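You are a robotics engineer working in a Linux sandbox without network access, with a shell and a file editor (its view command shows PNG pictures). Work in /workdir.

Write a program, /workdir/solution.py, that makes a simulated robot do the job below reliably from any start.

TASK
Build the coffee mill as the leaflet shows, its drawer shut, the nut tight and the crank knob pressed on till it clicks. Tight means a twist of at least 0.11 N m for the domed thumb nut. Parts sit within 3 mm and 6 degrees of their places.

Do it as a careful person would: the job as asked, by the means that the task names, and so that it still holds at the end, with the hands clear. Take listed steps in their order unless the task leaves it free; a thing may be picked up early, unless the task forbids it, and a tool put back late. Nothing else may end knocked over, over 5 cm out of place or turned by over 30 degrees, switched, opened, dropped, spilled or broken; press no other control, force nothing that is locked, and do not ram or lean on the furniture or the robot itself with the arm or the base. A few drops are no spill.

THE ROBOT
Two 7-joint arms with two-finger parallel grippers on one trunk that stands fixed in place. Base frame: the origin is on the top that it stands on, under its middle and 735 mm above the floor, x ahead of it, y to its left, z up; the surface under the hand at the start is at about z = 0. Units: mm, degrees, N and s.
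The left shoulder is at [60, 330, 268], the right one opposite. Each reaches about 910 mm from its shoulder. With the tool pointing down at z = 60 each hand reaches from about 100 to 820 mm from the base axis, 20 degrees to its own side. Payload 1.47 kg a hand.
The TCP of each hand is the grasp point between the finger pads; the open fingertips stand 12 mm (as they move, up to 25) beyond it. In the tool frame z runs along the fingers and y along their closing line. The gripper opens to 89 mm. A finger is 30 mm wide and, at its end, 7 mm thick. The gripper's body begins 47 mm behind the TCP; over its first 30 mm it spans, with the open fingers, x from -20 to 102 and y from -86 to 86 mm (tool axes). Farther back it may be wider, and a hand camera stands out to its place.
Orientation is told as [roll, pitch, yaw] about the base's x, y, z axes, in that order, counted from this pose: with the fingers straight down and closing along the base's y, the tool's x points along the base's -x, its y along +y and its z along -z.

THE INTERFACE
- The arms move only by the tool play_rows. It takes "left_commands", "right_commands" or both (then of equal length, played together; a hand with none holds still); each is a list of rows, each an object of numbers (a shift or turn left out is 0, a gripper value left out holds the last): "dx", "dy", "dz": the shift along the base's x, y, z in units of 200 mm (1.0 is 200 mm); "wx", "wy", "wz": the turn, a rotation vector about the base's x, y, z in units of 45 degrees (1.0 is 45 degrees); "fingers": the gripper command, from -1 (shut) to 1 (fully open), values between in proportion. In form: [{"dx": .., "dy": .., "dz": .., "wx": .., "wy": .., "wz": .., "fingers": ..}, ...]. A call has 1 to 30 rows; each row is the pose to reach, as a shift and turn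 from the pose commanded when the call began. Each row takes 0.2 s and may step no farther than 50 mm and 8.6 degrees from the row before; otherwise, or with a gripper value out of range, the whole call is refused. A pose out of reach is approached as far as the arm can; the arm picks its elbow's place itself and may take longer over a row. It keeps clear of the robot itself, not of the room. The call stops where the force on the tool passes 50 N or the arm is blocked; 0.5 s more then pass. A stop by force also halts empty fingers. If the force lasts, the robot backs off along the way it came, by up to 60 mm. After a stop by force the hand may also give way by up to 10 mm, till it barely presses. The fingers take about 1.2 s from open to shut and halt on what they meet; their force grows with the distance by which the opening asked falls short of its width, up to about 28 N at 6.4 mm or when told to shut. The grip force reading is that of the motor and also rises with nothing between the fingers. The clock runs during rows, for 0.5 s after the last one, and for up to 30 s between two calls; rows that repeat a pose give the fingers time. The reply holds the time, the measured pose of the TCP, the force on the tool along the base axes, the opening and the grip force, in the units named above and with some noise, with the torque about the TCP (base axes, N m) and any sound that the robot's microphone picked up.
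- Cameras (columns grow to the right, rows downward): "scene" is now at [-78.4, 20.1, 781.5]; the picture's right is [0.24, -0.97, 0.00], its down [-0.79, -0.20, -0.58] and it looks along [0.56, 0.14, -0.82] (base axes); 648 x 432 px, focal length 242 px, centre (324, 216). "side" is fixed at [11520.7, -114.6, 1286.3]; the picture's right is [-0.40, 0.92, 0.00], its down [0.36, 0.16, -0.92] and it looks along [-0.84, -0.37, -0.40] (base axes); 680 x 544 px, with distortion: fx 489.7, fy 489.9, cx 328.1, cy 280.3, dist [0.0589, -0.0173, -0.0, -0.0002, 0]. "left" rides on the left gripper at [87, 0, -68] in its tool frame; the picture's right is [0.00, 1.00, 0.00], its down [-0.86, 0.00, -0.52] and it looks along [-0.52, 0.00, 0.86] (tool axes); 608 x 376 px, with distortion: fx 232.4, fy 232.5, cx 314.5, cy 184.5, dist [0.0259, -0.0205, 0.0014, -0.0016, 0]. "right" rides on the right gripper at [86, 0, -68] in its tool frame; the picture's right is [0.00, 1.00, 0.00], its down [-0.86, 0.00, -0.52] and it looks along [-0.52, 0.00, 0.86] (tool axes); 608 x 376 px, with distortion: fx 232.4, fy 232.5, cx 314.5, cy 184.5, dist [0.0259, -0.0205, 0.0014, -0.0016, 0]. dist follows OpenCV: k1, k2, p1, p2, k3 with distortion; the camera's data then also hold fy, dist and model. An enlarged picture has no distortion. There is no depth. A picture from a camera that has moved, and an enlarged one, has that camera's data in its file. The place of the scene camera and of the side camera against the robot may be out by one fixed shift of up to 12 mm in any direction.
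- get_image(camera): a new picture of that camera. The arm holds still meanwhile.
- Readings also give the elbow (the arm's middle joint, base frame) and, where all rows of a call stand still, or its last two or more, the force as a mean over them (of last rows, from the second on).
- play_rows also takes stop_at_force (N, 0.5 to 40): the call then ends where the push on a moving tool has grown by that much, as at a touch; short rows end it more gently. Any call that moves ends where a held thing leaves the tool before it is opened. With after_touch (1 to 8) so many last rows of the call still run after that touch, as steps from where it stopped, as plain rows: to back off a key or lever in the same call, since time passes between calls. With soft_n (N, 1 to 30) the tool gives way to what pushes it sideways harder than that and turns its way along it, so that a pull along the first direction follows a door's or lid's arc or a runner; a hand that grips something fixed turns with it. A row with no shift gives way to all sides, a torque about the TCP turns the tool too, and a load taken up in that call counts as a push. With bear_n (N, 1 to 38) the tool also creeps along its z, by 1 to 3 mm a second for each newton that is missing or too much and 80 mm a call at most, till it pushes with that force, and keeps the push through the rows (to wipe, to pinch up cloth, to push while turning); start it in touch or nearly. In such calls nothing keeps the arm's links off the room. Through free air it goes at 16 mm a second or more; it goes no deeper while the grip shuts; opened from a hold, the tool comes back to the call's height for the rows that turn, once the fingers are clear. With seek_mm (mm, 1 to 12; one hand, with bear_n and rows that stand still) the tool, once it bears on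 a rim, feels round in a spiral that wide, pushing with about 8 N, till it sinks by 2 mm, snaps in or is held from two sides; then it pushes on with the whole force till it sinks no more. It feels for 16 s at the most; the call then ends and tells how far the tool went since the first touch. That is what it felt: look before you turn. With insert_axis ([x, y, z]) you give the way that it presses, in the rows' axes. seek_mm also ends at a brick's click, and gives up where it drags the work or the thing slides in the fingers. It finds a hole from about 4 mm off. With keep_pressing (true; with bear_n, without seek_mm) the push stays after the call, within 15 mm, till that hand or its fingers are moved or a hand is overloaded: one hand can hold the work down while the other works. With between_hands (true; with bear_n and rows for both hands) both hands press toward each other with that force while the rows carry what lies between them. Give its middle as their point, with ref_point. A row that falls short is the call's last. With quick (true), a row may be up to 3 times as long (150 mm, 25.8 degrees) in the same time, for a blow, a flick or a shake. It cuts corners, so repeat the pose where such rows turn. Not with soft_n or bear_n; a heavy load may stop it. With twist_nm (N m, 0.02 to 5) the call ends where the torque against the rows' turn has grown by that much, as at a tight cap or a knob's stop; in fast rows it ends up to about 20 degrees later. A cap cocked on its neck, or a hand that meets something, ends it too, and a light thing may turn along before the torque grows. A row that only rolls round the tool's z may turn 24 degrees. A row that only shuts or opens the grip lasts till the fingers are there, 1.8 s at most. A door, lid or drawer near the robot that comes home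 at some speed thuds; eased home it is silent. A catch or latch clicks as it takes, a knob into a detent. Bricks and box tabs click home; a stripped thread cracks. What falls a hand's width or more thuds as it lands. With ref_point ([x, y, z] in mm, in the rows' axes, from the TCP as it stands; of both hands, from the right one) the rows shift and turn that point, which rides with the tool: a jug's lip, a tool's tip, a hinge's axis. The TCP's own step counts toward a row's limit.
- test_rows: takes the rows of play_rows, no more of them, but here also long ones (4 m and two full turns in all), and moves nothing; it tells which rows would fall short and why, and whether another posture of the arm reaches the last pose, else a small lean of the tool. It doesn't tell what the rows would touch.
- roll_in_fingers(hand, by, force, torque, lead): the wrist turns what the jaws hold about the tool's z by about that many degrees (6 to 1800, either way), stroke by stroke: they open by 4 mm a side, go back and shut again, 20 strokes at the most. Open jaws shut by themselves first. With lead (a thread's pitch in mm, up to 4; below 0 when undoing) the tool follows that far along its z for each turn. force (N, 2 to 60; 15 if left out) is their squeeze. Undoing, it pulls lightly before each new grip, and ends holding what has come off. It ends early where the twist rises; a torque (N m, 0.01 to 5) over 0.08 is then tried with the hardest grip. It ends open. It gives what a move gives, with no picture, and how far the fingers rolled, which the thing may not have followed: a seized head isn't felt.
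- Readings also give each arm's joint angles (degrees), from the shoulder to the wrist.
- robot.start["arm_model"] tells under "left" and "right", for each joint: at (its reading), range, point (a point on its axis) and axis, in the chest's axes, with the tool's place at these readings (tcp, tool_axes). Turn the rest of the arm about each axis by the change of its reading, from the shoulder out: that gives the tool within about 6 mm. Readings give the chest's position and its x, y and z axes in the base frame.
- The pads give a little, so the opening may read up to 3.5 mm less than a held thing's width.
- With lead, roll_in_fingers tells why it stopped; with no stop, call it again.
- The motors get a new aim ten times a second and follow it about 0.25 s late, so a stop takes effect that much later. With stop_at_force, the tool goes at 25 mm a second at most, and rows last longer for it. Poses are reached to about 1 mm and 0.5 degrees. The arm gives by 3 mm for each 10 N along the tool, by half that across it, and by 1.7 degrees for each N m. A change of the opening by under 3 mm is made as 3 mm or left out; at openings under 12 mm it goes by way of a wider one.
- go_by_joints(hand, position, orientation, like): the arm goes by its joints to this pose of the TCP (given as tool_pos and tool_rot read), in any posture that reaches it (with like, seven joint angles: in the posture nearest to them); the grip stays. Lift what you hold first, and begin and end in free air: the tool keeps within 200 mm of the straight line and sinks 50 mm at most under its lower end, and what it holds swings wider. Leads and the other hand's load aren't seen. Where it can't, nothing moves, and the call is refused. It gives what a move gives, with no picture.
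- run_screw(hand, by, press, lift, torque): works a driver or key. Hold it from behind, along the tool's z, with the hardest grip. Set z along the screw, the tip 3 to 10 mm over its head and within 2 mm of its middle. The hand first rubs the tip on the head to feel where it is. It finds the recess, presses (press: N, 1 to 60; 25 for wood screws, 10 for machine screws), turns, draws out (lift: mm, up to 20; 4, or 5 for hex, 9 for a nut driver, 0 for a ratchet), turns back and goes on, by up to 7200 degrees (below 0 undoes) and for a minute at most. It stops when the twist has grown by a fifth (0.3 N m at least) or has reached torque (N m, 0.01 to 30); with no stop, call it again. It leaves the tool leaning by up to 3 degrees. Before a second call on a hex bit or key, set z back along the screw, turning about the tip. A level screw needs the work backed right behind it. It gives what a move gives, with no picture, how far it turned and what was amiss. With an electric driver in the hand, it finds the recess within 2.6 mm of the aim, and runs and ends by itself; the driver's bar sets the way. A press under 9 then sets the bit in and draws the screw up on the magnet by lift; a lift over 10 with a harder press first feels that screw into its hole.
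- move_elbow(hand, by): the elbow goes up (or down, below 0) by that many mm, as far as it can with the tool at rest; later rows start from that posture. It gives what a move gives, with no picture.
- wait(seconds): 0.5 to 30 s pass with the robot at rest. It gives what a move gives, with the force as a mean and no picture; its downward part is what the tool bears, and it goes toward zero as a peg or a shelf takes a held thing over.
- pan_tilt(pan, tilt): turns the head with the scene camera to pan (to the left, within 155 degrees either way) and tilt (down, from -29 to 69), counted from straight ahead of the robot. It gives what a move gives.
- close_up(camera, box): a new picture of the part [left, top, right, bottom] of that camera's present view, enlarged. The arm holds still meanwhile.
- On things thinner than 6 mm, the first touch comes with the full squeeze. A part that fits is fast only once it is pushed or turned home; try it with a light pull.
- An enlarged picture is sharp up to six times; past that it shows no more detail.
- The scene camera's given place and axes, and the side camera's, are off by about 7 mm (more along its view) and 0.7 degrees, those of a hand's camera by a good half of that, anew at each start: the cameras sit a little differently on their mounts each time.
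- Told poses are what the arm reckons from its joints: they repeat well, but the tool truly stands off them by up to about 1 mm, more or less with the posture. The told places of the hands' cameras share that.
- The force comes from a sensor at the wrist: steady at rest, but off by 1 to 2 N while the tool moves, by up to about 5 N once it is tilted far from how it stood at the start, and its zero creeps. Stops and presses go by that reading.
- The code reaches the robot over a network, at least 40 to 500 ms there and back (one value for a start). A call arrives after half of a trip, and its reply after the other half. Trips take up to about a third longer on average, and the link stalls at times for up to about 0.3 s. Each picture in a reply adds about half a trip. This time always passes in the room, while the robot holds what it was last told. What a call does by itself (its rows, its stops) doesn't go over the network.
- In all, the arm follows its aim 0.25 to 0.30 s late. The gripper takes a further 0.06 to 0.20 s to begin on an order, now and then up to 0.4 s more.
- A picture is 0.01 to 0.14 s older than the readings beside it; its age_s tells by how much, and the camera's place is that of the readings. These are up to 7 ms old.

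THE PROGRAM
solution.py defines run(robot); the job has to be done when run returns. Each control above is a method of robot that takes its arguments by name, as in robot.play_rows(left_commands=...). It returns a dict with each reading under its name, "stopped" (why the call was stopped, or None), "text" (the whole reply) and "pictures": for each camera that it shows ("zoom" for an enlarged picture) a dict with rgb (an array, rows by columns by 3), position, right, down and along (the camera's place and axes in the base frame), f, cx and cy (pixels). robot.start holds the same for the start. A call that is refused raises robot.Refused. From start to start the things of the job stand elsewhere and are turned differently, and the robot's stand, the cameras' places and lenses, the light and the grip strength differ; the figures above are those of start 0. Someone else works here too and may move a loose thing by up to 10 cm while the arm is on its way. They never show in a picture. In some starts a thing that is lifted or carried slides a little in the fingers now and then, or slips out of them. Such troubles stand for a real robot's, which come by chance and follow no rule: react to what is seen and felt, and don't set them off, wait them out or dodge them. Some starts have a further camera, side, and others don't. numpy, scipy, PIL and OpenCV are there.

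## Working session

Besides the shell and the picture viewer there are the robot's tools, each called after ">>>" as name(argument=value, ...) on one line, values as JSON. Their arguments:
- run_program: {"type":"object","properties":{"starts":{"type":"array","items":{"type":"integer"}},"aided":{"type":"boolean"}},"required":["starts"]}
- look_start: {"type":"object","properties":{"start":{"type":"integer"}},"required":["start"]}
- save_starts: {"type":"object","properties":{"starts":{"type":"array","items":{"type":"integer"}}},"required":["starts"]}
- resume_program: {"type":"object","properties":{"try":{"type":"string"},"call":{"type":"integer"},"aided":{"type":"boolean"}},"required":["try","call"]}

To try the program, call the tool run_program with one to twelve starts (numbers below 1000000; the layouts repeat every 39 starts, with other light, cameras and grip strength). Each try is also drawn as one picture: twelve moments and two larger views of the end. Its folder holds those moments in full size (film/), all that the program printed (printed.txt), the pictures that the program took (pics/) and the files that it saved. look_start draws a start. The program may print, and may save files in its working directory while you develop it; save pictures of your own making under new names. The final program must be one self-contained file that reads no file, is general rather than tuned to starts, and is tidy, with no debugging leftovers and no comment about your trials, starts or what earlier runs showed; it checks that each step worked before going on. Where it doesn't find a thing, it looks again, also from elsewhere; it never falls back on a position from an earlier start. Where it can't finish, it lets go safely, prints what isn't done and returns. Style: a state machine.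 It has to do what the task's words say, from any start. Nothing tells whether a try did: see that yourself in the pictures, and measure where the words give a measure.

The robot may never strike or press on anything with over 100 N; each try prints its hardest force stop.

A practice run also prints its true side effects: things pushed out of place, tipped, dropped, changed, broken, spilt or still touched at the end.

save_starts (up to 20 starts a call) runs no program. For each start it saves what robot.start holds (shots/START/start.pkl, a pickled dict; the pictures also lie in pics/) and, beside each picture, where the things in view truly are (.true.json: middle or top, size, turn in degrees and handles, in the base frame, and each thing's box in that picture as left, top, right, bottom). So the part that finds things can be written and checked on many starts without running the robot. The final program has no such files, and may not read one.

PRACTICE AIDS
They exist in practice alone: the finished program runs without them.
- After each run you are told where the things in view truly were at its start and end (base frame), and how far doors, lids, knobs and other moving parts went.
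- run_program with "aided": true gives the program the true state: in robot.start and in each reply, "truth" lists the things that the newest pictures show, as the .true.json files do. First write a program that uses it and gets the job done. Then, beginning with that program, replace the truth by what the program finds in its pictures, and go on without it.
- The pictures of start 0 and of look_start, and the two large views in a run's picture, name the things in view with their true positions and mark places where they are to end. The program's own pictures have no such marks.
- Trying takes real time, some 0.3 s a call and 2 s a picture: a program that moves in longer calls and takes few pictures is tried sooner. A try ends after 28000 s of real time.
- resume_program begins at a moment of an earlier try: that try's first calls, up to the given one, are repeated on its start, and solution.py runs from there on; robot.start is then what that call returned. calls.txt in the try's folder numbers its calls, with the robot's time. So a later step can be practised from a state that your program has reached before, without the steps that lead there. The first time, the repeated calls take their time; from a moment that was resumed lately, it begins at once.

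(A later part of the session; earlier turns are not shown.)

```bash
cd /workdir; wc -l src/*.py; cat src/a_base.py src/b_arm.py
```

```text
   91 src/a_base.py
  156 src/b_arm.py
  137 src/c_shapes.py
  127 src/d_kit.py
  131 src/e_plan.py
  227 src/f_vision.py
  157 src/g_grasp.py
 1026 total
"""Builds the coffee mill of the leaflet with one arm, its hand camera and the head camera."""
import itertools
from dataclasses import dataclass
from functools import cache, cached_property

import cv2
import numpy as np
from scipy import ndimage, sparse
from scipy.spatial.transform import Rotation

# ---------------------------------------------------------------- poses (4 x 4, mm and degrees)

X, Y, Z = np.eye(3)
TOOL_DOWN = np.diag([-1.0, 1.0, -1.0, 1.0])


class Trouble(Exception):
    """A step did not work; the state machine looks again and decides what to do."""


class Slipped(Trouble):
    """The held part has left the fingers."""


def frame(at=(0, 0, 0), turn=(0, 0, 0)):
    pose = np.eye(4)
    pose[:3, :3] = Rotation.from_rotvec(np.array(turn, float), degrees=True).as_matrix()
    pose[:3, 3] = at
    return pose


def spun(turn):
    return frame(turn=turn)


def placed(pose, at):
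    pose = pose.copy()
    pose[:3, 3] = at
    return pose


def shifted(pose, by):
    return placed(pose, pose[:3, 3] + by)


def inverse(pose):
    return np.linalg.inv(pose)


def carry(pose, points):
    return np.asarray(points, float) @ np.swapaxes(pose[..., :3, :3], -1, -2) + (
        pose[:3, 3] if pose.ndim == 2 else pose[:, None, :3, 3])


def turn_between(start, end):
    return Rotation.from_matrix(end[..., :3, :3] @ np.swapaxes(start[..., :3, :3], -1, -2)).as_rotvec(degrees=True)


def blend(start, end, share):
    turned = spun(share * turn_between(start, end)) @ start
    return placed(turned, start[:3, 3] + share * (end[:3, 3] - start[:3, 3]))


def norm(vectors):
    return np.linalg.norm(vectors, axis=-1)


def unit(vectors):
    return vectors / (norm(vectors)[..., None] + 1e-12)


def heading(vector):
    return np.degrees(np.arctan2(vector[..., 1], vector[..., 0]))


def wrapped(angle, period=360):
    return (angle + period / 2) % period - period / 2


def lean(pose):
    return np.degrees(np.arccos(np.clip(pose[2, 2], -1, 1)))


def pointing_down(yaw, tilt=0.0, roll=0.0):
    """Tool axes. A positive tilt lowers the hand camera, a roll lowers one finger."""
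    return spun(yaw * Z) @ spun(-tilt * Y) @ spun(roll * X) @ TOOL_DOWN


def line(start, end, step=45.0, turn_step=8.0):
    count = int(max(norm(end[:3, 3] - start[:3, 3]) / step, norm(turn_between(start, end)) / turn_step)) + 1
    return [blend(start, end, (i + 1) / count) for i in range(count)]


# ---------------------------------------------------------------- the arm

FULL_GAP = 89.0
CAMERA_IN_TOOL = np.array([[0, -0.8565, -0.5162, 86.7], [1, 0, 0, 0], [0, -0.5162, 0.8565, -68], [0, 0, 0, 1]])


def finger_reach(gap):
    """How far the fingertips stand beyond the TCP at this opening."""
    return np.sqrt(55 ** 2 - (gap / 2 - 9) ** 2) - 30.04


class Chain:
    """Kinematics of one arm, for many postures at once."""

    def __init__(self, model, chest):
        self.zero = np.array(model['at'])
        self.limits = np.array(model['range']).T
        self.points = np.array(model['point']) + chest
        self.axes = unit(np.array(model['axis']))
        self.tool = frame(np.array(model['tcp']) + chest, Rotation.from_matrix(
            np.array(model['tool_axes']).T).as_rotvec(degrees=True))
        self.shoulder = self.points[0]

    def forward(self, joints):
        """Tool poses, and a point on and the direction of each joint's axis."""
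        moved = np.tile(np.eye(4), (len(joints), 1, 1))
        points, axes = [], []
        for point, axis, angle in zip(self.points, self.axes, np.radians(joints - self.zero).T):
            points.append(moved[:, :3, :3] @ point + moved[:, :3, 3])
            axes.append(moved[:, :3, :3] @ axis)
            cross = np.cross(np.eye(3), axis)
            link = np.tile(np.eye(4), (len(joints), 1, 1))
            link[:, :3, :3] += np.sin(angle)[:, None, None] * cross + (1 - np.cos(angle))[:, None, None] * (cross @ cross)
            link[:, :3, 3] = point - link[:, :3, :3] @ point
            moved = moved @ link
        return moved @ self.tool, np.stack(points, 1), np.stack(axes, 1)

    def solve(self, targets, joints, rounds=30):
        """Joint angles near the given ones, with the elbow's swing kept, and whether they reach the targets."""
        joints = np.array(joints, float)
        for _ in range(rounds):
            tools, points, axes = self.forward(joints)
            miss = np.hstack([targets[:, :3, 3] - tools[:, :3, 3], 3.5 * turn_between(tools, targets)])
            if np.abs(miss).max() < 0.05:
                break
            rates = np.concatenate([np.cross(axes, tools[:, None, :3, 3] - points), 200 * axes], 2)
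            rates[:, 2] = 0
            pull = np.linalg.solve(np.swapaxes(rates, 1, 2) @ rates + 30 * np.eye(6), miss[..., None])
            change = np.degrees(rates @ pull)[..., 0]
            joints += change * np.minimum(1, 25 / (np.abs(change).max(1, keepdims=True) + 1e-9))
            joints[:, :6] = np.clip(joints[:, :6], *self.limits[:, :6])
        return joints, np.abs(miss).max(1) < 0.5

    def upright(self, targets):
        """The postures with the elbow up and the wrist unflipped."""
        joints = np.tile([0.0, 10, 0, 100, 0, 70, 0], (len(targets), 1))
        wrist = targets[:, :3, 3] - 247 * targets[:, :3, 2] - self.shoulder
        joints[:, 0] = heading(wrist) * self.axes[0, 2]
        tools, _, axes = self.forward(joints)
        joints[:, 6] = (turn_between(tools, targets) * axes[:, 6]).sum(1)
        joints, reached = self.solve(targets, joints)
        joints[:, 6] = wrapped(joints[:, 6])
        return joints, reached

    def slack(self, joints):
        """Degrees left to the nearest joint limit or to a stretched elbow or wrist."""
        to_limit = np.minimum(joints - self.limits[0], self.limits[1] - joints).min(1)
        return np.minimum(to_limit, np.minimum(joints[:, 3] - 22, joints[:, 5] - 10))


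class Arm:
    """One arm, moved by absolute poses. `goal` follows the pose that was last commanded."""

    def __init__(self, robot, side):
        self.robot, self.side = robot, side
        self.chain = Chain(robot.start['arm_model'][side], np.array(robot.start['chest position']))
        self.read(robot.start)
        self.goal = self.pose

    def read(self, reply):
        angles = Rotation.from_euler('xyz', reply[self.side + '_tool_rot'], degrees=True)
        self.pose = frame(reply[self.side + '_tool_pos'], angles.as_rotvec(degrees=True)) @ TOOL_DOWN
        self.joints = np.array(reply[self.side + '_joint angles'])
        self.force = np.array(reply[self.side + '_force'])
        self.moment = np.array(reply[self.side + '_moment'])
        self.gap = reply[self.side + '_finger_gap']
        self.text = reply['text']

    def call(self, control, **arguments):
        try:
            reply = getattr(self.robot, control)(**arguments)
        except self.robot.Refused as refusal:
            raise Trouble(f'{control} was refused: {refusal}')
        self.read(reply)
        return reply['stopped'] or ''

    def give_up_goal(self, reason):
        self.goal = self.pose
        raise (Slipped if 'left the tool' in reason else Trouble)(reason)

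    def play(self, poses, gap=None, **options):
        """Runs through the poses; tells whether a touch or a twist ended that early."""
        for first in range(0, len(poses), 30):
            batch, rows = poses[first:first + 30], []
            for pose in batch:
                values = np.r_[(pose[:3, 3] - self.goal[:3, 3]) / 200, turn_between(self.goal, pose) / 45]
                rows.append(dict(zip(('dx', 'dy', 'dz', 'wx', 'wy', 'wz'), values.tolist())))
                if gap is not None:
                    rows[-1]['fingers'] = float(np.clip(2 * gap / FULL_GAP - 1, -1, 1))
            stopped = self.call('play_rows', **{self.side + '_commands': rows}, **options)
            if 'as much as was asked' in stopped:
                way = [pose for ends in zip([self.goal] + batch, batch) for pose in line(*ends, 0.2, 0.2)]
                self.goal = min(way, key=self.distance_to)
                return True
            if stopped:
                self.give_up_goal(stopped)
            yielding = 'soft_n' in options or 'bear_n' in options
            self.goal = self.pose if yielding else batch[-1]
            if 'out of reach' in self.text and self.distance_to(self.goal) > 3:
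                self.give_up_goal('a pose was out of reach')
        return False

    def distance_to(self, pose):
        return norm(pose[:3, 3] - self.pose[:3, 3]) + norm(turn_between(self.pose, pose))

    def move(self, *targets, step=45.0, **options):
        return self.play([pose for ends in zip((self.goal,) + targets, targets) for pose in line(*ends, step)], **options)

    def feel(self, target, force, step=4.0):
        """Goes toward the target; tells whether something was touched on the way."""
        return self.move(target, step=step, stop_at_force=force)

    def settle(self, target, swing=1.6):
        """Arrives with a fading shake, which frees the joints from their friction."""
        way = target[:3, 3] - self.chain.shoulder
        across = unit(np.cross(Z, way))
        shake = swing * (across + np.cross(across, Z) + 0.6 * Z)
        poses = [shifted(target, share * shake) for share in (1, -0.8, 0.55, -0.3, 0)]
        self.play(line(self.goal, poses[0]) + poses[1:])

    def grip(self, gap):
        self.play([self.goal], gap)

    def rest_force(self):
        self.call('wait', seconds=0.5)
        return self.force

    def swing(self, target, joints):
        angles = Rotation.from_matrix((target @ TOOL_DOWN)[:3, :3]).as_euler('xyz', degrees=True)
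        stopped = self.call('go_by_joints', hand=self.side, position=target[:3, 3].tolist(),
                            orientation=angles.tolist(), like=joints.tolist())
        if stopped or self.distance_to(target) > 5:
            self.give_up_goal(stopped or 'a pose was out of reach')
        self.goal = target
```

```bash
cd /workdir; cat src/c_shapes.py src/d_kit.py
```

```text
# ---------------------------------------------------------------- shapes

def box_distance(points, half):
    beyond = np.abs(points) - half
    return norm(np.maximum(beyond, 0)) + np.minimum(beyond.max(-1), 0)


class Block:
    faces = np.array([[0, 2, 3, 1], [4, 5, 7, 6], [0, 1, 5, 4], [2, 6, 7, 3], [0, 4, 6, 2], [1, 3, 7, 5]])

    def __init__(self, xs, ys, zs, pose=np.eye(4)):
        self.pose = pose @ frame(np.mean([xs, ys, zs], 1))
        self.half = np.ptp([xs, ys, zs], axis=1) / 2
        self.corners = carry(self.pose, self.half * np.array(list(itertools.product((-1, 1), repeat=3)))[:, ::-1])

    def distance(self, points):
        return box_distance(carry(inverse(self.pose), points), self.half)


class Turned:
    """A body of revolution about z; its profile of (radius, height) runs counterclockwise."""

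    def __init__(self, profile, pose=np.eye(4), sides=32):
        self.pose, self.profile = pose, np.array(profile, float)
        angles = np.arange(sides) * 2 * np.pi / sides
        self.corners = carry(pose, [(max(r, 1e-3) * np.cos(a), max(r, 1e-3) * np.sin(a), z) for r, z in profile for a in angles])
        grid = np.arange(len(self.corners)).reshape(-1, sides)
        faces = np.stack([grid, np.roll(grid, -1, 1), np.roll(grid, (-1, -1), (0, 1)), np.roll(grid, -1, 0)], -1)
        self.faces = (faces if profile[0][0] else faces[:-1]).reshape(-1, 4)

    def distance(self, points):
        local = carry(inverse(self.pose), points)
        offset = np.c_[norm(local[:, :2]) + 1e-6, local[:, 2] + 1e-6][:, None] - self.profile
        run = np.roll(self.profile, -1, 0) - self.profile
        share = np.clip((offset * run).sum(2) / (run * run).sum(1), 0, 1)
        level = offset[..., 1] / (run[:, 1] + 1e-12)
        crossings = ((level >= 0) & (level < 1) & (level * run[:, 0] > offset[..., 0])).sum(1)
        return norm(offset - share[..., None] * run).min(1) * np.where(crossings % 2, -1, 1)


class Shape:
    """A union of solids, with samples along its edges and over its skin."""

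    def __init__(self, *solids, spacing=2.0):
        self.solids, self.sketches = solids, {}
        self.corners = np.vstack([solid.corners for solid in solids])
        firsts = np.cumsum([0] + [len(solid.corners) for solid in solids])
        faces = np.vstack([solid.faces + first for solid, first in zip(solids, firsts)])
        self.middle = (self.corners.max(0) + self.corners.min(0)) / 2
        self.half = self.corners.max(0) - self.middle
        self.radius = norm(self.corners - self.middle).max()
        self.triangles = self.corners[np.vstack([faces[:, :3], faces[:, [0, 2, 3]]])]
        quads = self.corners[faces]
        areas = np.cross(quads[:, 2] - quads[:, 0], quads[:, 3] - quads[:, 1]) / 2
        self.sample_edges(faces, unit(areas), spacing)
        chance = np.random.default_rng(0)
        chosen = quads[chance.choice(len(quads), 200, p=norm(areas) / norm(areas).sum())]
        u, v = chance.random((2, 200, 1))
        self.skin = (1 - v) * ((1 - u) * chosen[:, 0] + u * chosen[:, 1]) + v * ((1 - u) * chosen[:, 3] + u * chosen[:, 2])

    def sample_edges(self, faces, normals, spacing):
        owners, samples = {}, []
        for face, normal in zip(faces, normals):
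            for ends in zip(face, np.roll(face, -1)):
                owners.setdefault(tuple(sorted(ends)), []).append(normal)
        for (first, last), pair in owners.items():
            run = self.corners[last] - self.corners[first]
            count = int(np.ceil((norm(run) - 0.05) / spacing))
            samples += [(self.corners[first] + (i + 0.5) / count * run, run / count, *pair) for i in range(count)]
        points, runs, left, right = np.array(samples).transpose(1, 0, 2)
        in_corner = self.distance(points + 0.3 * (left + right)) < 0
        in_seam = np.minimum(self.distance(points + 0.3 * (left - right)), self.distance(points + 0.3 * (right - left))) < 0
        real = in_corner | ~in_seam | ((left * right).sum(1) > 0.1)
        self.points, self.runs, self.left, self.right = points[real], runs[real], left[real], right[real]

    def distance(self, points):
        return np.min([solid.distance(points) for solid in self.solids], 0)

    def hides(self, eye, points):
        """Which of the points lie behind the shape."""
        fans, rays = self.triangles - eye, points - eye
        sides = np.cross(np.roll(fans, -1, 1), np.roll(fans, -2, 1))
        volume = (fans[:, 0] * sides[:, 0]).sum(1)
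        facing = volume < -1e-6
        shares = (sides[facing] / volume[facing, None, None]) @ rays.T
        return ((shares.min(1) >= 0) & (shares.sum(1) > 1 + 0.5 / norm(rays))).any(0)

    def outline(self, eye):
        """The samples of the silhouette and of the sharp edges that this eye sees, and the edges' runs there."""
        left, right = (((eye - self.points) * normals).sum(1) > 0 for normals in (self.left, self.right))
        sharp = (self.left * self.right).sum(1) < 0.75
        shown = np.flatnonzero((left != right) | (sharp & left))
        shown = shown[~self.hides(eye, self.points[shown])]
        return self.points[shown], self.runs[shown]

    def sketch(self, eye):
        """A thinned outline, remembered for about this direction of view."""
        direction = tuple(np.round(6 * unit(eye - self.middle)))
        if direction not in self.sketches:
            points, runs = self.outline(self.middle + 400 * unit(np.array(direction)))
            every = np.linspace(0, len(points) - 1, min(len(points), 70)).astype(int)
            self.sketches[direction] = points[every], runs[every]
        return self.sketches[direction]


FINGER_BALLS = np.array(
    [(x, 3.5, -back, 3.5) for x in (-11.5, -5.75, 0, 5.75, 11.5) for back in (3.5, 10, 18, 27, 35)]
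    + [(x, 8, -back, 6) for x in (-2, 2) for back in (17, 27, 38)]
    + [(0, out, -back, 10) for out, back in ((9, 46), (23, 55), (39, 62))])
BODY_BALLS = np.array(
    [(x, y, -61, 14) for x in (-13, 0, 13) for y in (-29, -7, 7, 29)]
    + [(x, side * y, -92, radius) for x, y, radius in ((0, 14, 33), (-44, 12, 24)) for side in (-1, 1)]
    + [(0, 0, -125, 44), (0, 0, -165, 48), (45, 0, -101, 10), (62, 0, -91, 10), (92, 0, -76, 23)])


def hand_balls(poses, gaps):
    """The centres and radii of balls that fill the gripper and its camera, at each pose and opening."""
    gaps = np.broadcast_to(gaps, len(poses))[:, None, None]
    finger = FINGER_BALLS[:, :3] + gaps / 2 * Y + finger_reach(gaps) * Z
    body = np.broadcast_to(BODY_BALLS[:, :3], (len(poses), len(BODY_BALLS), 3))
    radii = np.r_[FINGER_BALLS[:, 3], FINGER_BALLS[:, 3], BODY_BALLS[:, 3]]
    return carry(poses, np.hstack([finger, finger * (1, -1, 1), body])), radii


def fingertips(gap, grow=0.0):
    """The solids of the two fingertips, as the camera sees them."""
    sizes = ((14.7, 0, 2.1, 2.3), (15.6, 2.1, 7.1, 2.55), (7.3, 7.1, 14.1, 11.4))
    return [Block((-half - grow, half + grow), (gap / 2 + inner - grow / 2, gap / 2 + outer + grow),
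                  (finger_reach(gap) - 39, finger_reach(gap) - short + grow), spun(turn * Z))
            for half, inner, outer, short in sizes for turn in (0, 180)]


def gripper_screen(gap):
    body = Block((-20, 20), (-gap / 2 - 50, gap / 2 + 50), (-110, finger_reach(gap) - 50))
    return Shape(*fingertips(gap, 0.8), body, spacing=100)


# ---------------------------------------------------------------- the kit

BOARD_HALF = np.array([384.0, 274.0])
BOARD_HEIGHT = 9.0
CASE_HEIGHT = 98.0
CRANK_ARM = 78.1
SPINDLE_TIP = np.array([0, 0, 109.0])
PIN_TIP = np.array([CRANK_ARM, 0, 25])
DRAWER_KNOB = np.array([0, -25.6, 25])

ON_BOARD = {'board': np.eye(4), 'easel': frame((0, 75, 0)), 'stand': frame((-160, 0, 0)), 'rests': frame((266.5, -140, 0)),
            'case': frame((0, -45, 0)), 'spindle': frame((-160, 0, 18))}
CASE_TOP = Shape(Block((-60, 60), (-58, 58), (90.4, 98)), Turned([(20.6, 98), (20.62, 98), (20.62, 98.02), (20.6, 98.02)]))
FIXTURES = {
    'table': Shape(Block((0, 1300), (-800, 800), (-50, 0)), spacing=2000),
    'board': Shape(Block((-390, 390), (-280, 280), (-BOARD_HEIGHT, 0)), spacing=2000),
    'easel': Shape(Block((-212, 212), (0, 60), (0, 300), spun(-27 * X)), Block((-212, 212), (60, 195), (0, 200)), spacing=50),
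    'stand': Shape(Block((-20, 20), (-20, 20), (0, 18))),
    'rests': Shape(*(Block((x - 4, x + 4), (-20, 20), (0, 8)) for x in (-39, 39))),
    'case': Shape(*CASE_TOP.solids, Block((-61.5, 61.5), (-53, 59.5), (0, 10)), Block((-54, 54), (-52, 52), (56, 90.4)),
                  Block((-54, -30.25), (-52, 52), (10, 56)), Block((30.25, 54), (-52, 52), (10, 56)),
                  Block((-30.25, 30.25), (44, 52), (10, 56))),
    'other hand': Shape(Block((-70, 115), (-70, 70), (-310, -35)), Block((-16, 16), (-35, 35), (-35, 25)), spacing=2000),
}
GROUND = ('table', 'board')


@dataclass
class Hold:
    """Where the pads may meet a part: y of the pose is their closing line, z their usual way in. The fingertips go
    `depth` beyond that point."""
    pose: np.ndarray
    width: float
    depth: float
    cost: float


def hold(at, width, depth, yaw=0.0, roll=0.0, cost=0.0):
    return Hold(placed(pointing_down(yaw, 0, roll), at), width, depth, cost)


@dataclass
class Seat:
    """A part's place in the case's frame. The other figures are distances from there, back along the way in: where it
    arrives, where it first meets its guide, and between which it may be let go."""
    pose: np.ndarray
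    guide: str
    arrive: float
    entry: float
    let_go: tuple = (0.0, 0.0)
    back: tuple = (0.0, 0.0, 1.0)
    centred: bool = False


@dataclass
class Part:
    """`attitudes` are the turns, from upright, in which it can lie, the usual one first. `glint` is what shows of a
    part that mirrors the felt."""
    shape: Shape
    tone: str
    seat: Seat
    holds: list
    attitudes: list
    is_round: bool = True
    glint: Shape = None

    @property
    def looks(self):
        return self.glint or self.shape


def over(axis, *angles):
    return [spun(angle * axis) for angle in angles]


PARTS = {
    'drawer': Part(
        Shape(Block((-29.4, -25.9), (0, 94), (0, 43)), Block((25.9, 29.4), (0, 94), (0, 43)),
              Block((-25.9, 25.9), (0, 3.5), (0, 43)), Block((-25.9, 25.9), (90.5, 94), (0, 43)),
              Block((-25.9, 25.9), (3.5, 90.5), (0, 3.5)), Block((-35.8, 35.8), (-6, 0), (0, 49.5)),
              Turned([(0, 6), (4.2, 6), (4.2, 14), (8.8, 18), (8.8, 25.6), (0, 25.6)], frame((0, 0, 25), 90 * X), 16)),
        'warm', Seat(frame((0, -52, 11.3)), 'case', 115, 94, (48, 75), -Y),
        [hold((0, y, 34), 59, 8, yaw, cost=cost) for yaw in (90, 270) for y, cost in ((25, 0), (45, 6))],
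        over(Y, 0, 90, -90, 180), is_round=False),
    'spindle': Part(
        Shape(Turned([(0, -16), (4, -16), (4, 0), (11, 0), (11, 3), (5, 3), (5, 91), (0, 91)], sides=24),
              Block((-3.2, 3.2), (-3.2, 3.2), (91, 99)), Turned([(0, 99), (3, 99), (3, 108), (2, 109), (0, 109)], sides=16)),
        'steel', Seat(frame((0, 0, 78)), 'case', 58, 16),
        [hold((0, 0, 78), 10, 9), hold((0, 0, 55), 10, 5, cost=2)], over(Y, 94.4)),
    'cone': Part(
        Shape(Turned([(5.5, 0), (13.5, 0), (9, 25), (5.5, 25)])),
        'dark', Seat(frame((0, 0, 81)), 'spindle', 124, 106, (6, 34), centred=True),
        [hold((0, 0, 18), 21.5, 3.5), hold((0, 0, 11), 23, 4, cost=3)], over(Y, 0, 100.2, 180)),
    'ring burr': Part(
        Shape(Turned([(15.5, 0), (20, 0), (20, 29.4), (19.4, 30), (14.2, 30)])),
        'dark', Seat(frame((0, 0, 78)), 'case', 127, 20, (0, 14)),
        [hold((0, 0, 24), 40, 4), hold((0, 0, 15), 40, 5, cost=2)], over(Y, 0, 90, 180)),
    'hopper': Part(
        Shape(Turned([(20.8, 0), (25, 0), (25, 11), (34.4, 18.3), (44.5, 33.5), (45.8, 44), (42.7, 44), (41.3, 34.5),
                      (32, 20.5), (20.8, 12)], sides=48)),
        'warm', Seat(frame((0, 0, 98)), 'case', 110, 10),
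        [hold((0, 43, 39), 5.5, 4, yaw, roll) for yaw, roll in ((0, -6), (180, 6))], over(Y, 0, 180)),
    'lid': Part(
        Shape(Turned([(5.6, 0), (41, 0), (41, 5.5), (46.4, 5.5), (46.4, 8.6), (13.1, 14.7), (13.1, 24), (5.6, 24)], sides=48)),
        'warm', Seat(frame((0, 0, 136.5)), 'spindle', 70, 50.5, centred=True),
        [hold((0, 0, 20.5), 26.2, 4)], over(Y, 0, 180, 160)),
    'setting ring': Part(
        Shape(Turned([(5.6, 0), (17, 0), (17, 7.3), (16.1, 8.2), (5.6, 8.2)])),
        'warm', Seat(frame((0, 0, 160.5)), 'spindle', 46, 26.5), [hold((0, 0, 5.5), 34, 3.2)], over(Y, 0, 90)),
    'crank': Part(
        Shape(Block((-11, -3.7), (-11, 11), (0, 8)), Block((3.7, 11), (-11, 11), (0, 8)),
              Block((-3.7, 3.7), (-11, -3.7), (0, 8)), Block((-3.7, 3.7), (3.7, 11), (0, 8)), Block((11, 70), (-5.7, 5.7), (0, 8)),
              Turned([(0, 0), (10, 0), (10, 8), (3.5, 8), (3.5, 25), (0, 25)], frame((CRANK_ARM, 0, 0)), 24)),
        'warm', Seat(frame((0, 0, 169)), 'spindle', 38, 18),
        [hold((x, 0, 5.5), width, 3.2, yaw, cost=cost) for yaw in (0, 180) for x, width, cost in ((0, 22, 0), (34, 11.4, 8))],
        over(X, 0, 30, -30, 90, -90), is_round=False),
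    'nut': Part(
        Shape(Turned([(0, 0), (11.2, 0), (11.2, 12), (9.5, 16), (5.3, 19), (0, 20)])),
        'steel', Seat(frame((0, 0, 183)), 'spindle', 22, 4), [hold((0, 0, 9), 22.4, 5)], over(Y, 0),
        glint=Shape(Turned([(0, 10), (5, 10.8), (8, 12.8), (9.2, 15.5), (8, 18.2), (5, 20.2), (0, 21)]))),
    'knob': Part(
        Shape(Turned([(3.6, 0), (8.65, 0), (8.65, 5.6), (13.1, 19.5), (13.6, 26.2), (10.1, 35), (0.01, 35), (0.01, 18), (3.6, 18)])),
        'red', Seat(frame((CRANK_ARM, 0, 178.5)), 'crank', 32, 15.5), [hold((0, 0, 23), 27, 8)], over(Y, 77.4, 0, 180)),
}
SHAPES = {**FIXTURES, **{name: part.shape for name, part in PARTS.items()}}
```

```bash
cd /workdir; cat src/e_plan.py src/g_grasp.py
```

```text
# ---------------------------------------------------------------- free ways

AMPLE_ROOM = 45.0


class Bench(dict):
    """The poses of the things that are known to stand on the table, by name."""

    def room(self, centres, radii, names=None):
        """The distance from each set of balls to the nearest of the named things, or of all."""
        radii = np.broadcast_to(radii, centres.shape[:-1])
        room = np.full(radii.shape, AMPLE_ROOM)
        for name in self.keys() if names is None else self.keys() & set(names):
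            shape, local = SHAPES[name], carry(inverse(self[name]), centres)
            near = box_distance(local - shape.middle, shape.half) - radii < room
            room[near] = np.minimum(room[near], shape.distance(local[near]) - radii[near])
        return room.min(-1)

    def sight(self, eyes, point, names=None):
        """How far the lines from the eyes to the point pass from the things."""
        return self.room(eyes[:, None] + np.linspace(0, 0.88, 30)[:, None] * (point - eyes)[:, None], 0.0, names)


def cheapest_way(cost, start, end):
    """The cells of the cheapest way across a grid, after the first; none if it is barred."""
    cell = np.arange(cost.size).reshape(cost.shape)
    pairs = ((cell[:-1], cell[1:], 1.0), (cell[:, :-1], cell[:, 1:], 0.8),
             (cell[:-1, :-1], cell[1:, 1:], 1.3), (cell[:-1, 1:], cell[1:, :-1], 1.3))
    first, second = (np.concatenate([pair[i].ravel() for pair in pairs]) for i in (0, 1))
    lengths = np.concatenate([np.full(pair[0].size, pair[2]) for pair in pairs])
    graph = sparse.csr_matrix((lengths * (cost.flat[first] + cost.flat[second]), (first, second)), (cost.size,) * 2)
    total, before = sparse.csgraph.dijkstra(graph, False, cell[end], return_predecessors=True)
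    way = [cell[start]]
    while np.isfinite(total[way[-1]]) and way[-1] != cell[end]:
        way.append(before[way[-1]])
    return way[1:]


class Hand(Arm):
    """An arm that finds its way among the things. `load` names what it holds, at `load_pose` in the tool frame."""

    def __init__(self, robot, side, bench):
        super().__init__(robot, side)
        self.bench, self.load, self.load_pose = bench, None, None

    def hand_room(self, poses, gaps, names=None):
        return self.bench.room(*hand_balls(poses, gaps), names)

    def arm_room(self, joints, reached):
        _, points, axes = self.chain.forward(joints)
        elbow, wrist, flange = points[:, 3], points[:, 4], points[:, 6]
        forearm = axes[:, 4] * ((elbow - wrist) * axes[:, 4]).sum(1, keepdims=True)
        centres = [wrist + share * forearm for share in np.linspace(0, 1, 8)] + [elbow, flange, flange + 60 * axes[:, 6]]
        room = self.bench.room(np.stack(centres, 1), 58.0)
        return np.where(reached & (self.chain.slack(joints) > 4), room, -np.inf)

    def strain(self, poses):
        """What it costs the arm to reach each pose; infinite where it cannot."""
        joints, reached = self.chain.upright(poses)
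        room, slack = self.arm_room(joints, reached), self.chain.slack(joints)
        cost = np.maximum(25 - slack, 0) ** 2 / 20 + np.maximum(30 - room, 0) / 3 + np.abs(joints[:, 6]) / 60
        return np.where(room > 5, cost, np.inf)

    def toll(self, joints, reached=True):
        """What passing through each posture costs. A load is kept low, where a slip does least harm."""
        poses = self.chain.forward(joints)[0]
        room = np.minimum(self.hand_room(poses, self.gap), self.arm_room(joints, reached))
        wanted, height = 40, 0
        if self.load:
            room = np.minimum(room, self.bench.room(carry(poses @ self.load_pose, SHAPES[self.load].skin), 3.0))
            wanted, height = 22, poses[:, 2, 3] / 40
        return np.where(room > 0, 1 + height + np.maximum(wanted - room, 0) ** 2 / 4, np.inf)

    def route(self, target):
        """The postures along a free way to the target, found among all heights over the direct swing."""
        (first, last), _ = self.chain.upright(np.array([self.goal, target]))
        fine = self.chain.forward(np.linspace(first, last, 21))[0]
        count = 20 * max(norm(np.diff(fine[:, :2, 3], axis=0)).max() / 28, norm(turn_between(fine[:-1], fine[1:])).max() / 7.5)
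        swing = np.linspace(first, last, int(count) + 2)
        ends = self.goal[2, 3], target[2, 3]
        levels = np.union1d(np.arange(min(ends), max(*ends, 440) + 1, 20), ends)
        poses = np.repeat(self.chain.forward(swing)[0], len(levels), 0)
        poses[:, 2, 3] = np.tile(levels, len(swing))
        joints, reached = self.chain.solve(poses, np.repeat(swing, len(levels), 0))
        toll = self.toll(joints, reached).reshape(len(swing), -1)
        start, end = (0, np.searchsorted(levels, ends[0])), (-1, np.searchsorted(levels, ends[1]))
        toll[start] = toll[end] = 1
        return joints[cheapest_way(toll, start, end)]

    def follow(self, way, target):
        """Goes along the way in as few joint moves as are no worse than it."""
        tolls = self.toll(way)
        while len(way):
            for count in range(len(way), 0, -1):
                short = self.toll(np.linspace(self.joints, way[count - 1], 2 * count + 1)[2:])
                if count == 1 or short.max() <= 1.3 * tolls[:count].max() + 2 and short.mean() <= 1.15 * tolls[:count].mean() + 1:
                    break
            pose = target if count == len(way) else self.chain.forward(way[count - 1:count])[0][0]
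            if self.distance_to(pose) < 60:
                self.move(pose, step=25)
            else:
                self.swing(pose, way[count - 1])
            way, tolls = way[count:], tolls[count:]

    def travel(self, *choices):
        """Goes to the first of the poses to which there is a free way."""
        for target in choices:
            way = self.route(target)
            if len(way):
                return self.follow(way, target)
        raise Trouble('no free way was found')

    def face(self, point, distance, direction):
        """Goes to where the camera sees the point from that far, looking along the direction as nearly as it can."""
        poses = np.array([pointing_down(yaw, tilt) for yaw in range(0, 360, 15) for tilt in range(-50, 91, 10)])
        in_tool = CAMERA_IN_TOOL[:3, 3] + distance * np.array([-np.sin(0.3), 0, np.cos(0.3)])
        poses[:, :3, 3] = point - poses[:, :3, :3] @ in_tool
        eyes = (poses @ CAMERA_IN_TOOL)[:, :3, 3]
        cost = 60 * norm(unit(point - eyes) - unit(np.array(direction, float))) + 3 * self.strain(poses)
        cost += 3 * np.maximum(12 - self.bench.sight(eyes, point, ['easel']), 0)
        cost[self.hand_room(poses, self.gap) < 25] = np.inf
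        self.travel(*(poses[i] for i in np.argsort(cost)[:8] if np.isfinite(cost[i])))

    def park(self):
        """Goes up and out to its own side, where it hides nothing."""
        outward = np.sign(self.chain.shoulder[1])
        pose = placed(pointing_down(180 + 20 * outward), self.chain.shoulder + (300, 110 * outward, 150))
        self.move(placed(self.goal, np.r_[self.goal[:2, 3], max(self.goal[2, 3], 400)]))
        self.swing(pose, self.chain.upright(pose[None])[0][0])


# ---------------------------------------------------------------- grasps

SPINS = np.array(over(Z, *range(0, 360, 15)))
STAND_OFF = 65.0
BLOCKED = 100.0


@dataclass
class Grasps:
    """Tool poses in a part's frame, each with the part's width there, the opening on the way in, and a cost."""
    poses: np.ndarray
    widths: np.ndarray
    openings: np.ndarray
    costs: np.ndarray

    def __getitem__(self, chosen):
        return Grasps(self.poses[chosen], self.widths[chosen], self.openings[chosen], self.costs[chosen])


@cache
def grasps(name):
    """All the ways to take the part in which the hand touches it with the pads only."""
    part, found = PARTS[name], []
    for held, tilt, offset, shallower, spare in itertools.product(
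            part.holds, range(-180, 180, 10), (0, -6, 6, -11, 11), (0, 3), (20, 10)):
        if held.depth - shallower >= 2:
            pose = held.pose @ spun(tilt * Y) @ frame((offset, 0, held.depth - shallower - finger_reach(held.width)))
            cost = held.cost + (offset / 5) ** 2 + 1.5 * shallower + 0.4 * (20 - spare)
            found.append((pose, held.width, min(held.width + spare, FULL_GAP - 1), cost))
    found, alone = Grasps(*map(np.array, zip(*found))), Bench({name: np.eye(4)})
    found = found[alone.room(*hand_balls(found.poses, found.widths + 5)) > -0.5]
    for back in (0, 15, 30):
        found = found[alone.room(*hand_balls(found.poses @ frame(-back * Z), found.openings)) > 1]
    return found


@dataclass
class Plan:
    """Take `name` with the tool at `grasp` in its frame, and let it go at `place`: on the mill, or aside."""
    name: str
    grasp: np.ndarray
    width: float
    opening: float
    place: np.ndarray
    lift: float
    blockers: list


class Planner:
    """Finds a grasp that suits both where a part lies and where it is to go."""

    def __init__(self, hand, built):
        self.hand, self.bench, self.built = hand, hand.bench, built

    def loose(self, name):
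        return [other for other in PARTS if other in self.bench and other != name and other not in self.built]

    def access_room(self, tools, held, names):
        """The hand's clearance as it comes in open and shuts, or opens and leaves."""
        stages = [(tools, held.widths)] + [(tools @ frame(-back * Z), held.openings) for back in (0, 15, 35, STAND_OFF)]
        return np.min([self.hand.hand_room(poses, gaps, names) for poses, gaps in stages], 0)

    def access_cost(self, name, tools, held):
        cost = held.costs + (np.degrees(np.arccos(-tools[:, 2, 2])) / 22) ** 2
        fixed = self.bench.keys() - {name, *GROUND, *self.loose(name)}
        checks = [lambda i: np.where(self.hand.hand_room(tools[i], held.widths[i], GROUND) > 1, 0, np.inf),
                  lambda i: tightness(self.access_room(tools[i], held[i], fixed), 1.0, np.inf),
                  lambda i: self.hand.strain(tools[i]),
                  lambda i: self.hand.strain(tools[i] @ frame(-STAND_OFF * Z)) / 2,
                  lambda i: tightness(self.access_room(tools[i], held[i], self.loose(name)), 2.0, BLOCKED)]
        for check in checks:
            alive = np.isfinite(cost)
            if alive.any():
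                cost[alive] += check(alive)
        return cost

    def picks(self, name):
        """The grasps that the arm can make where the part lies, each at its best turn round the part's axis, and that turn."""
        found, pose = grasps(name), self.bench[name]
        spins = SPINS if PARTS[name].is_round else SPINS[:1]
        tools = pose @ spins @ found.poses[:, None]
        steep = (tools[..., 2, 2] < -0.5) & (np.abs(tools[..., 2, 1]) < (0.2 if PARTS[name].is_round else 0.6))
        cost = np.full(steep.shape, np.inf)
        cost[steep] = self.access_cost(name, tools[steep], found[np.nonzero(steep)[0]])
        alive = np.isfinite(cost)
        if alive.any():
            eyes = (tools[alive] @ frame(-STAND_OFF * Z) @ CAMERA_IN_TOOL)[:, :3, 3]
            sight = self.bench.sight(eyes, carry(pose, SHAPES[name].middle), self.bench.keys() - {name, *GROUND})
            cost[alive] += 2 * np.maximum(10 - sight, 0)
        best = [i for i in np.argsort(cost.min(1)) if alive[i].any()][:150]
        return Grasps(found.poses, found.widths, found.openings, cost.min(1))[best], spins[cost.argmin(1)][best]

    def plan(self, name, places, lifts, costs):
        """The cheapest plan that ends at one of the places, or None."""
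        found, spins = self.picks(name)
        best, least = None, np.inf
        for first in range(0, len(spins), 10):
            if found.costs[first] < least:
                some, where = grid(np.arange(first, min(first + 10, len(spins))), np.arange(len(places))).T
                total = self.access_cost(name, places[where] @ found.poses[some], found[some]) + costs[where]
                if total.min() < least:
                    best, least = (some[total.argmin()], where[total.argmin()]), total.min()
        if best is None:
            return None
        held, spin, place = found[[best[0]]], spins[best[0]], places[best[1]]
        tools = np.array([self.bench[name] @ spin, place]) @ held.poses[0]
        blockers = [other for other in self.loose(name)
                    if self.access_room(tools, held, [other]).min() < 2 or self.lies_on(other, name)]
        return Plan(name, spin @ held.poses[0], held.widths[0], held.openings[0], place @ inverse(spin), lifts[best[1]], blockers)

    def lies_on(self, upper, name):
        skin = carry(self.bench[name], SHAPES[name].skin)
        return self.bench.room(skin + 6 * Z, 0.0, [upper]) < min(self.bench.room(skin, 0.0, [upper]), 0) - 1.5

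    def drawer_lane(self):
        seat = PARTS['drawer'].seat
        return carry(self.bench['case'] @ seat.pose, grid(np.linspace(-24, 24, 5), np.arange(-seat.arrive - 30, -10, 12), [10]))

    def to_mill(self, name, seats, costs):
        """The plan to bring the part to one of these poses, or to as near as it may be let go."""
        seat = PARTS[name].seat
        back, lifts = self.bench['case'][:3, :3] @ seat.back, np.arange(seat.let_go[0], seat.let_go[1] + 1, 7)
        places = np.array([shifted(pose, lift * back) for pose in seats for lift in lifts])
        plan = self.plan(name, places, np.tile(lifts, len(seats)), (np.array(costs)[:, None] + 0.15 * lifts).ravel())
        if plan and name == 'drawer':
            plan.blockers += [other for other in self.loose(name) if self.bench.room(self.drawer_lane(), 20.0, [other]) < 0]
        return plan

    def free_spots(self, name):
        """Spots on the board with room all round the part, within easy reach and near to where it is."""
        shape = SHAPES[name]
        spots = carry(self.bench['board'], grid(np.arange(-320, 321, 20), np.arange(-220, 21, 20), [10]))
        room = np.min([SHAPES[other].distance(carry(inverse(self.bench[other]), spots))
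                       for other in self.bench.keys() - set(GROUND)], 0) - norm(shape.half[:2])
        if 'drawer' not in self.built:
            room = np.minimum(room, norm(spots[:, None] - self.drawer_lane()).min(1) - norm(shape.half[:2]) - 15)
        cost = 4 * np.maximum(45 - room, 0) + np.abs(norm((spots - self.hand.chain.shoulder)[:, :2]) - 470) / 2
        cost += norm(spots - self.bench.get(name, self.hand.pose)[:3, 3]) / 3
        return spots[np.argsort(cost)[:2]]

    def places_aside(self, name):
        """Free poses on the board, and what they cost: the usual attitude least."""
        part = PARTS[name]
        places = [resting(part.shape, spin @ attitude, spot, BOARD_HEIGHT)
                  for spot in self.free_spots(name) for attitude in part.attitudes for spin in SPINS[::2]]
        return np.array(places), np.array([0.5 * norm(turn_between(part.attitudes[0], attitude))
                                           for _ in range(2) for attitude in part.attitudes for _ in SPINS[::2]])

    def aside(self, name):
        places, costs = self.places_aside(name)
        return self.plan(name, places, np.zeros(len(places)), costs)


def tightness(room, least, penalty):
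    return np.where(room > least, np.maximum(10 - room, 0) ** 2 / 8, penalty)
```

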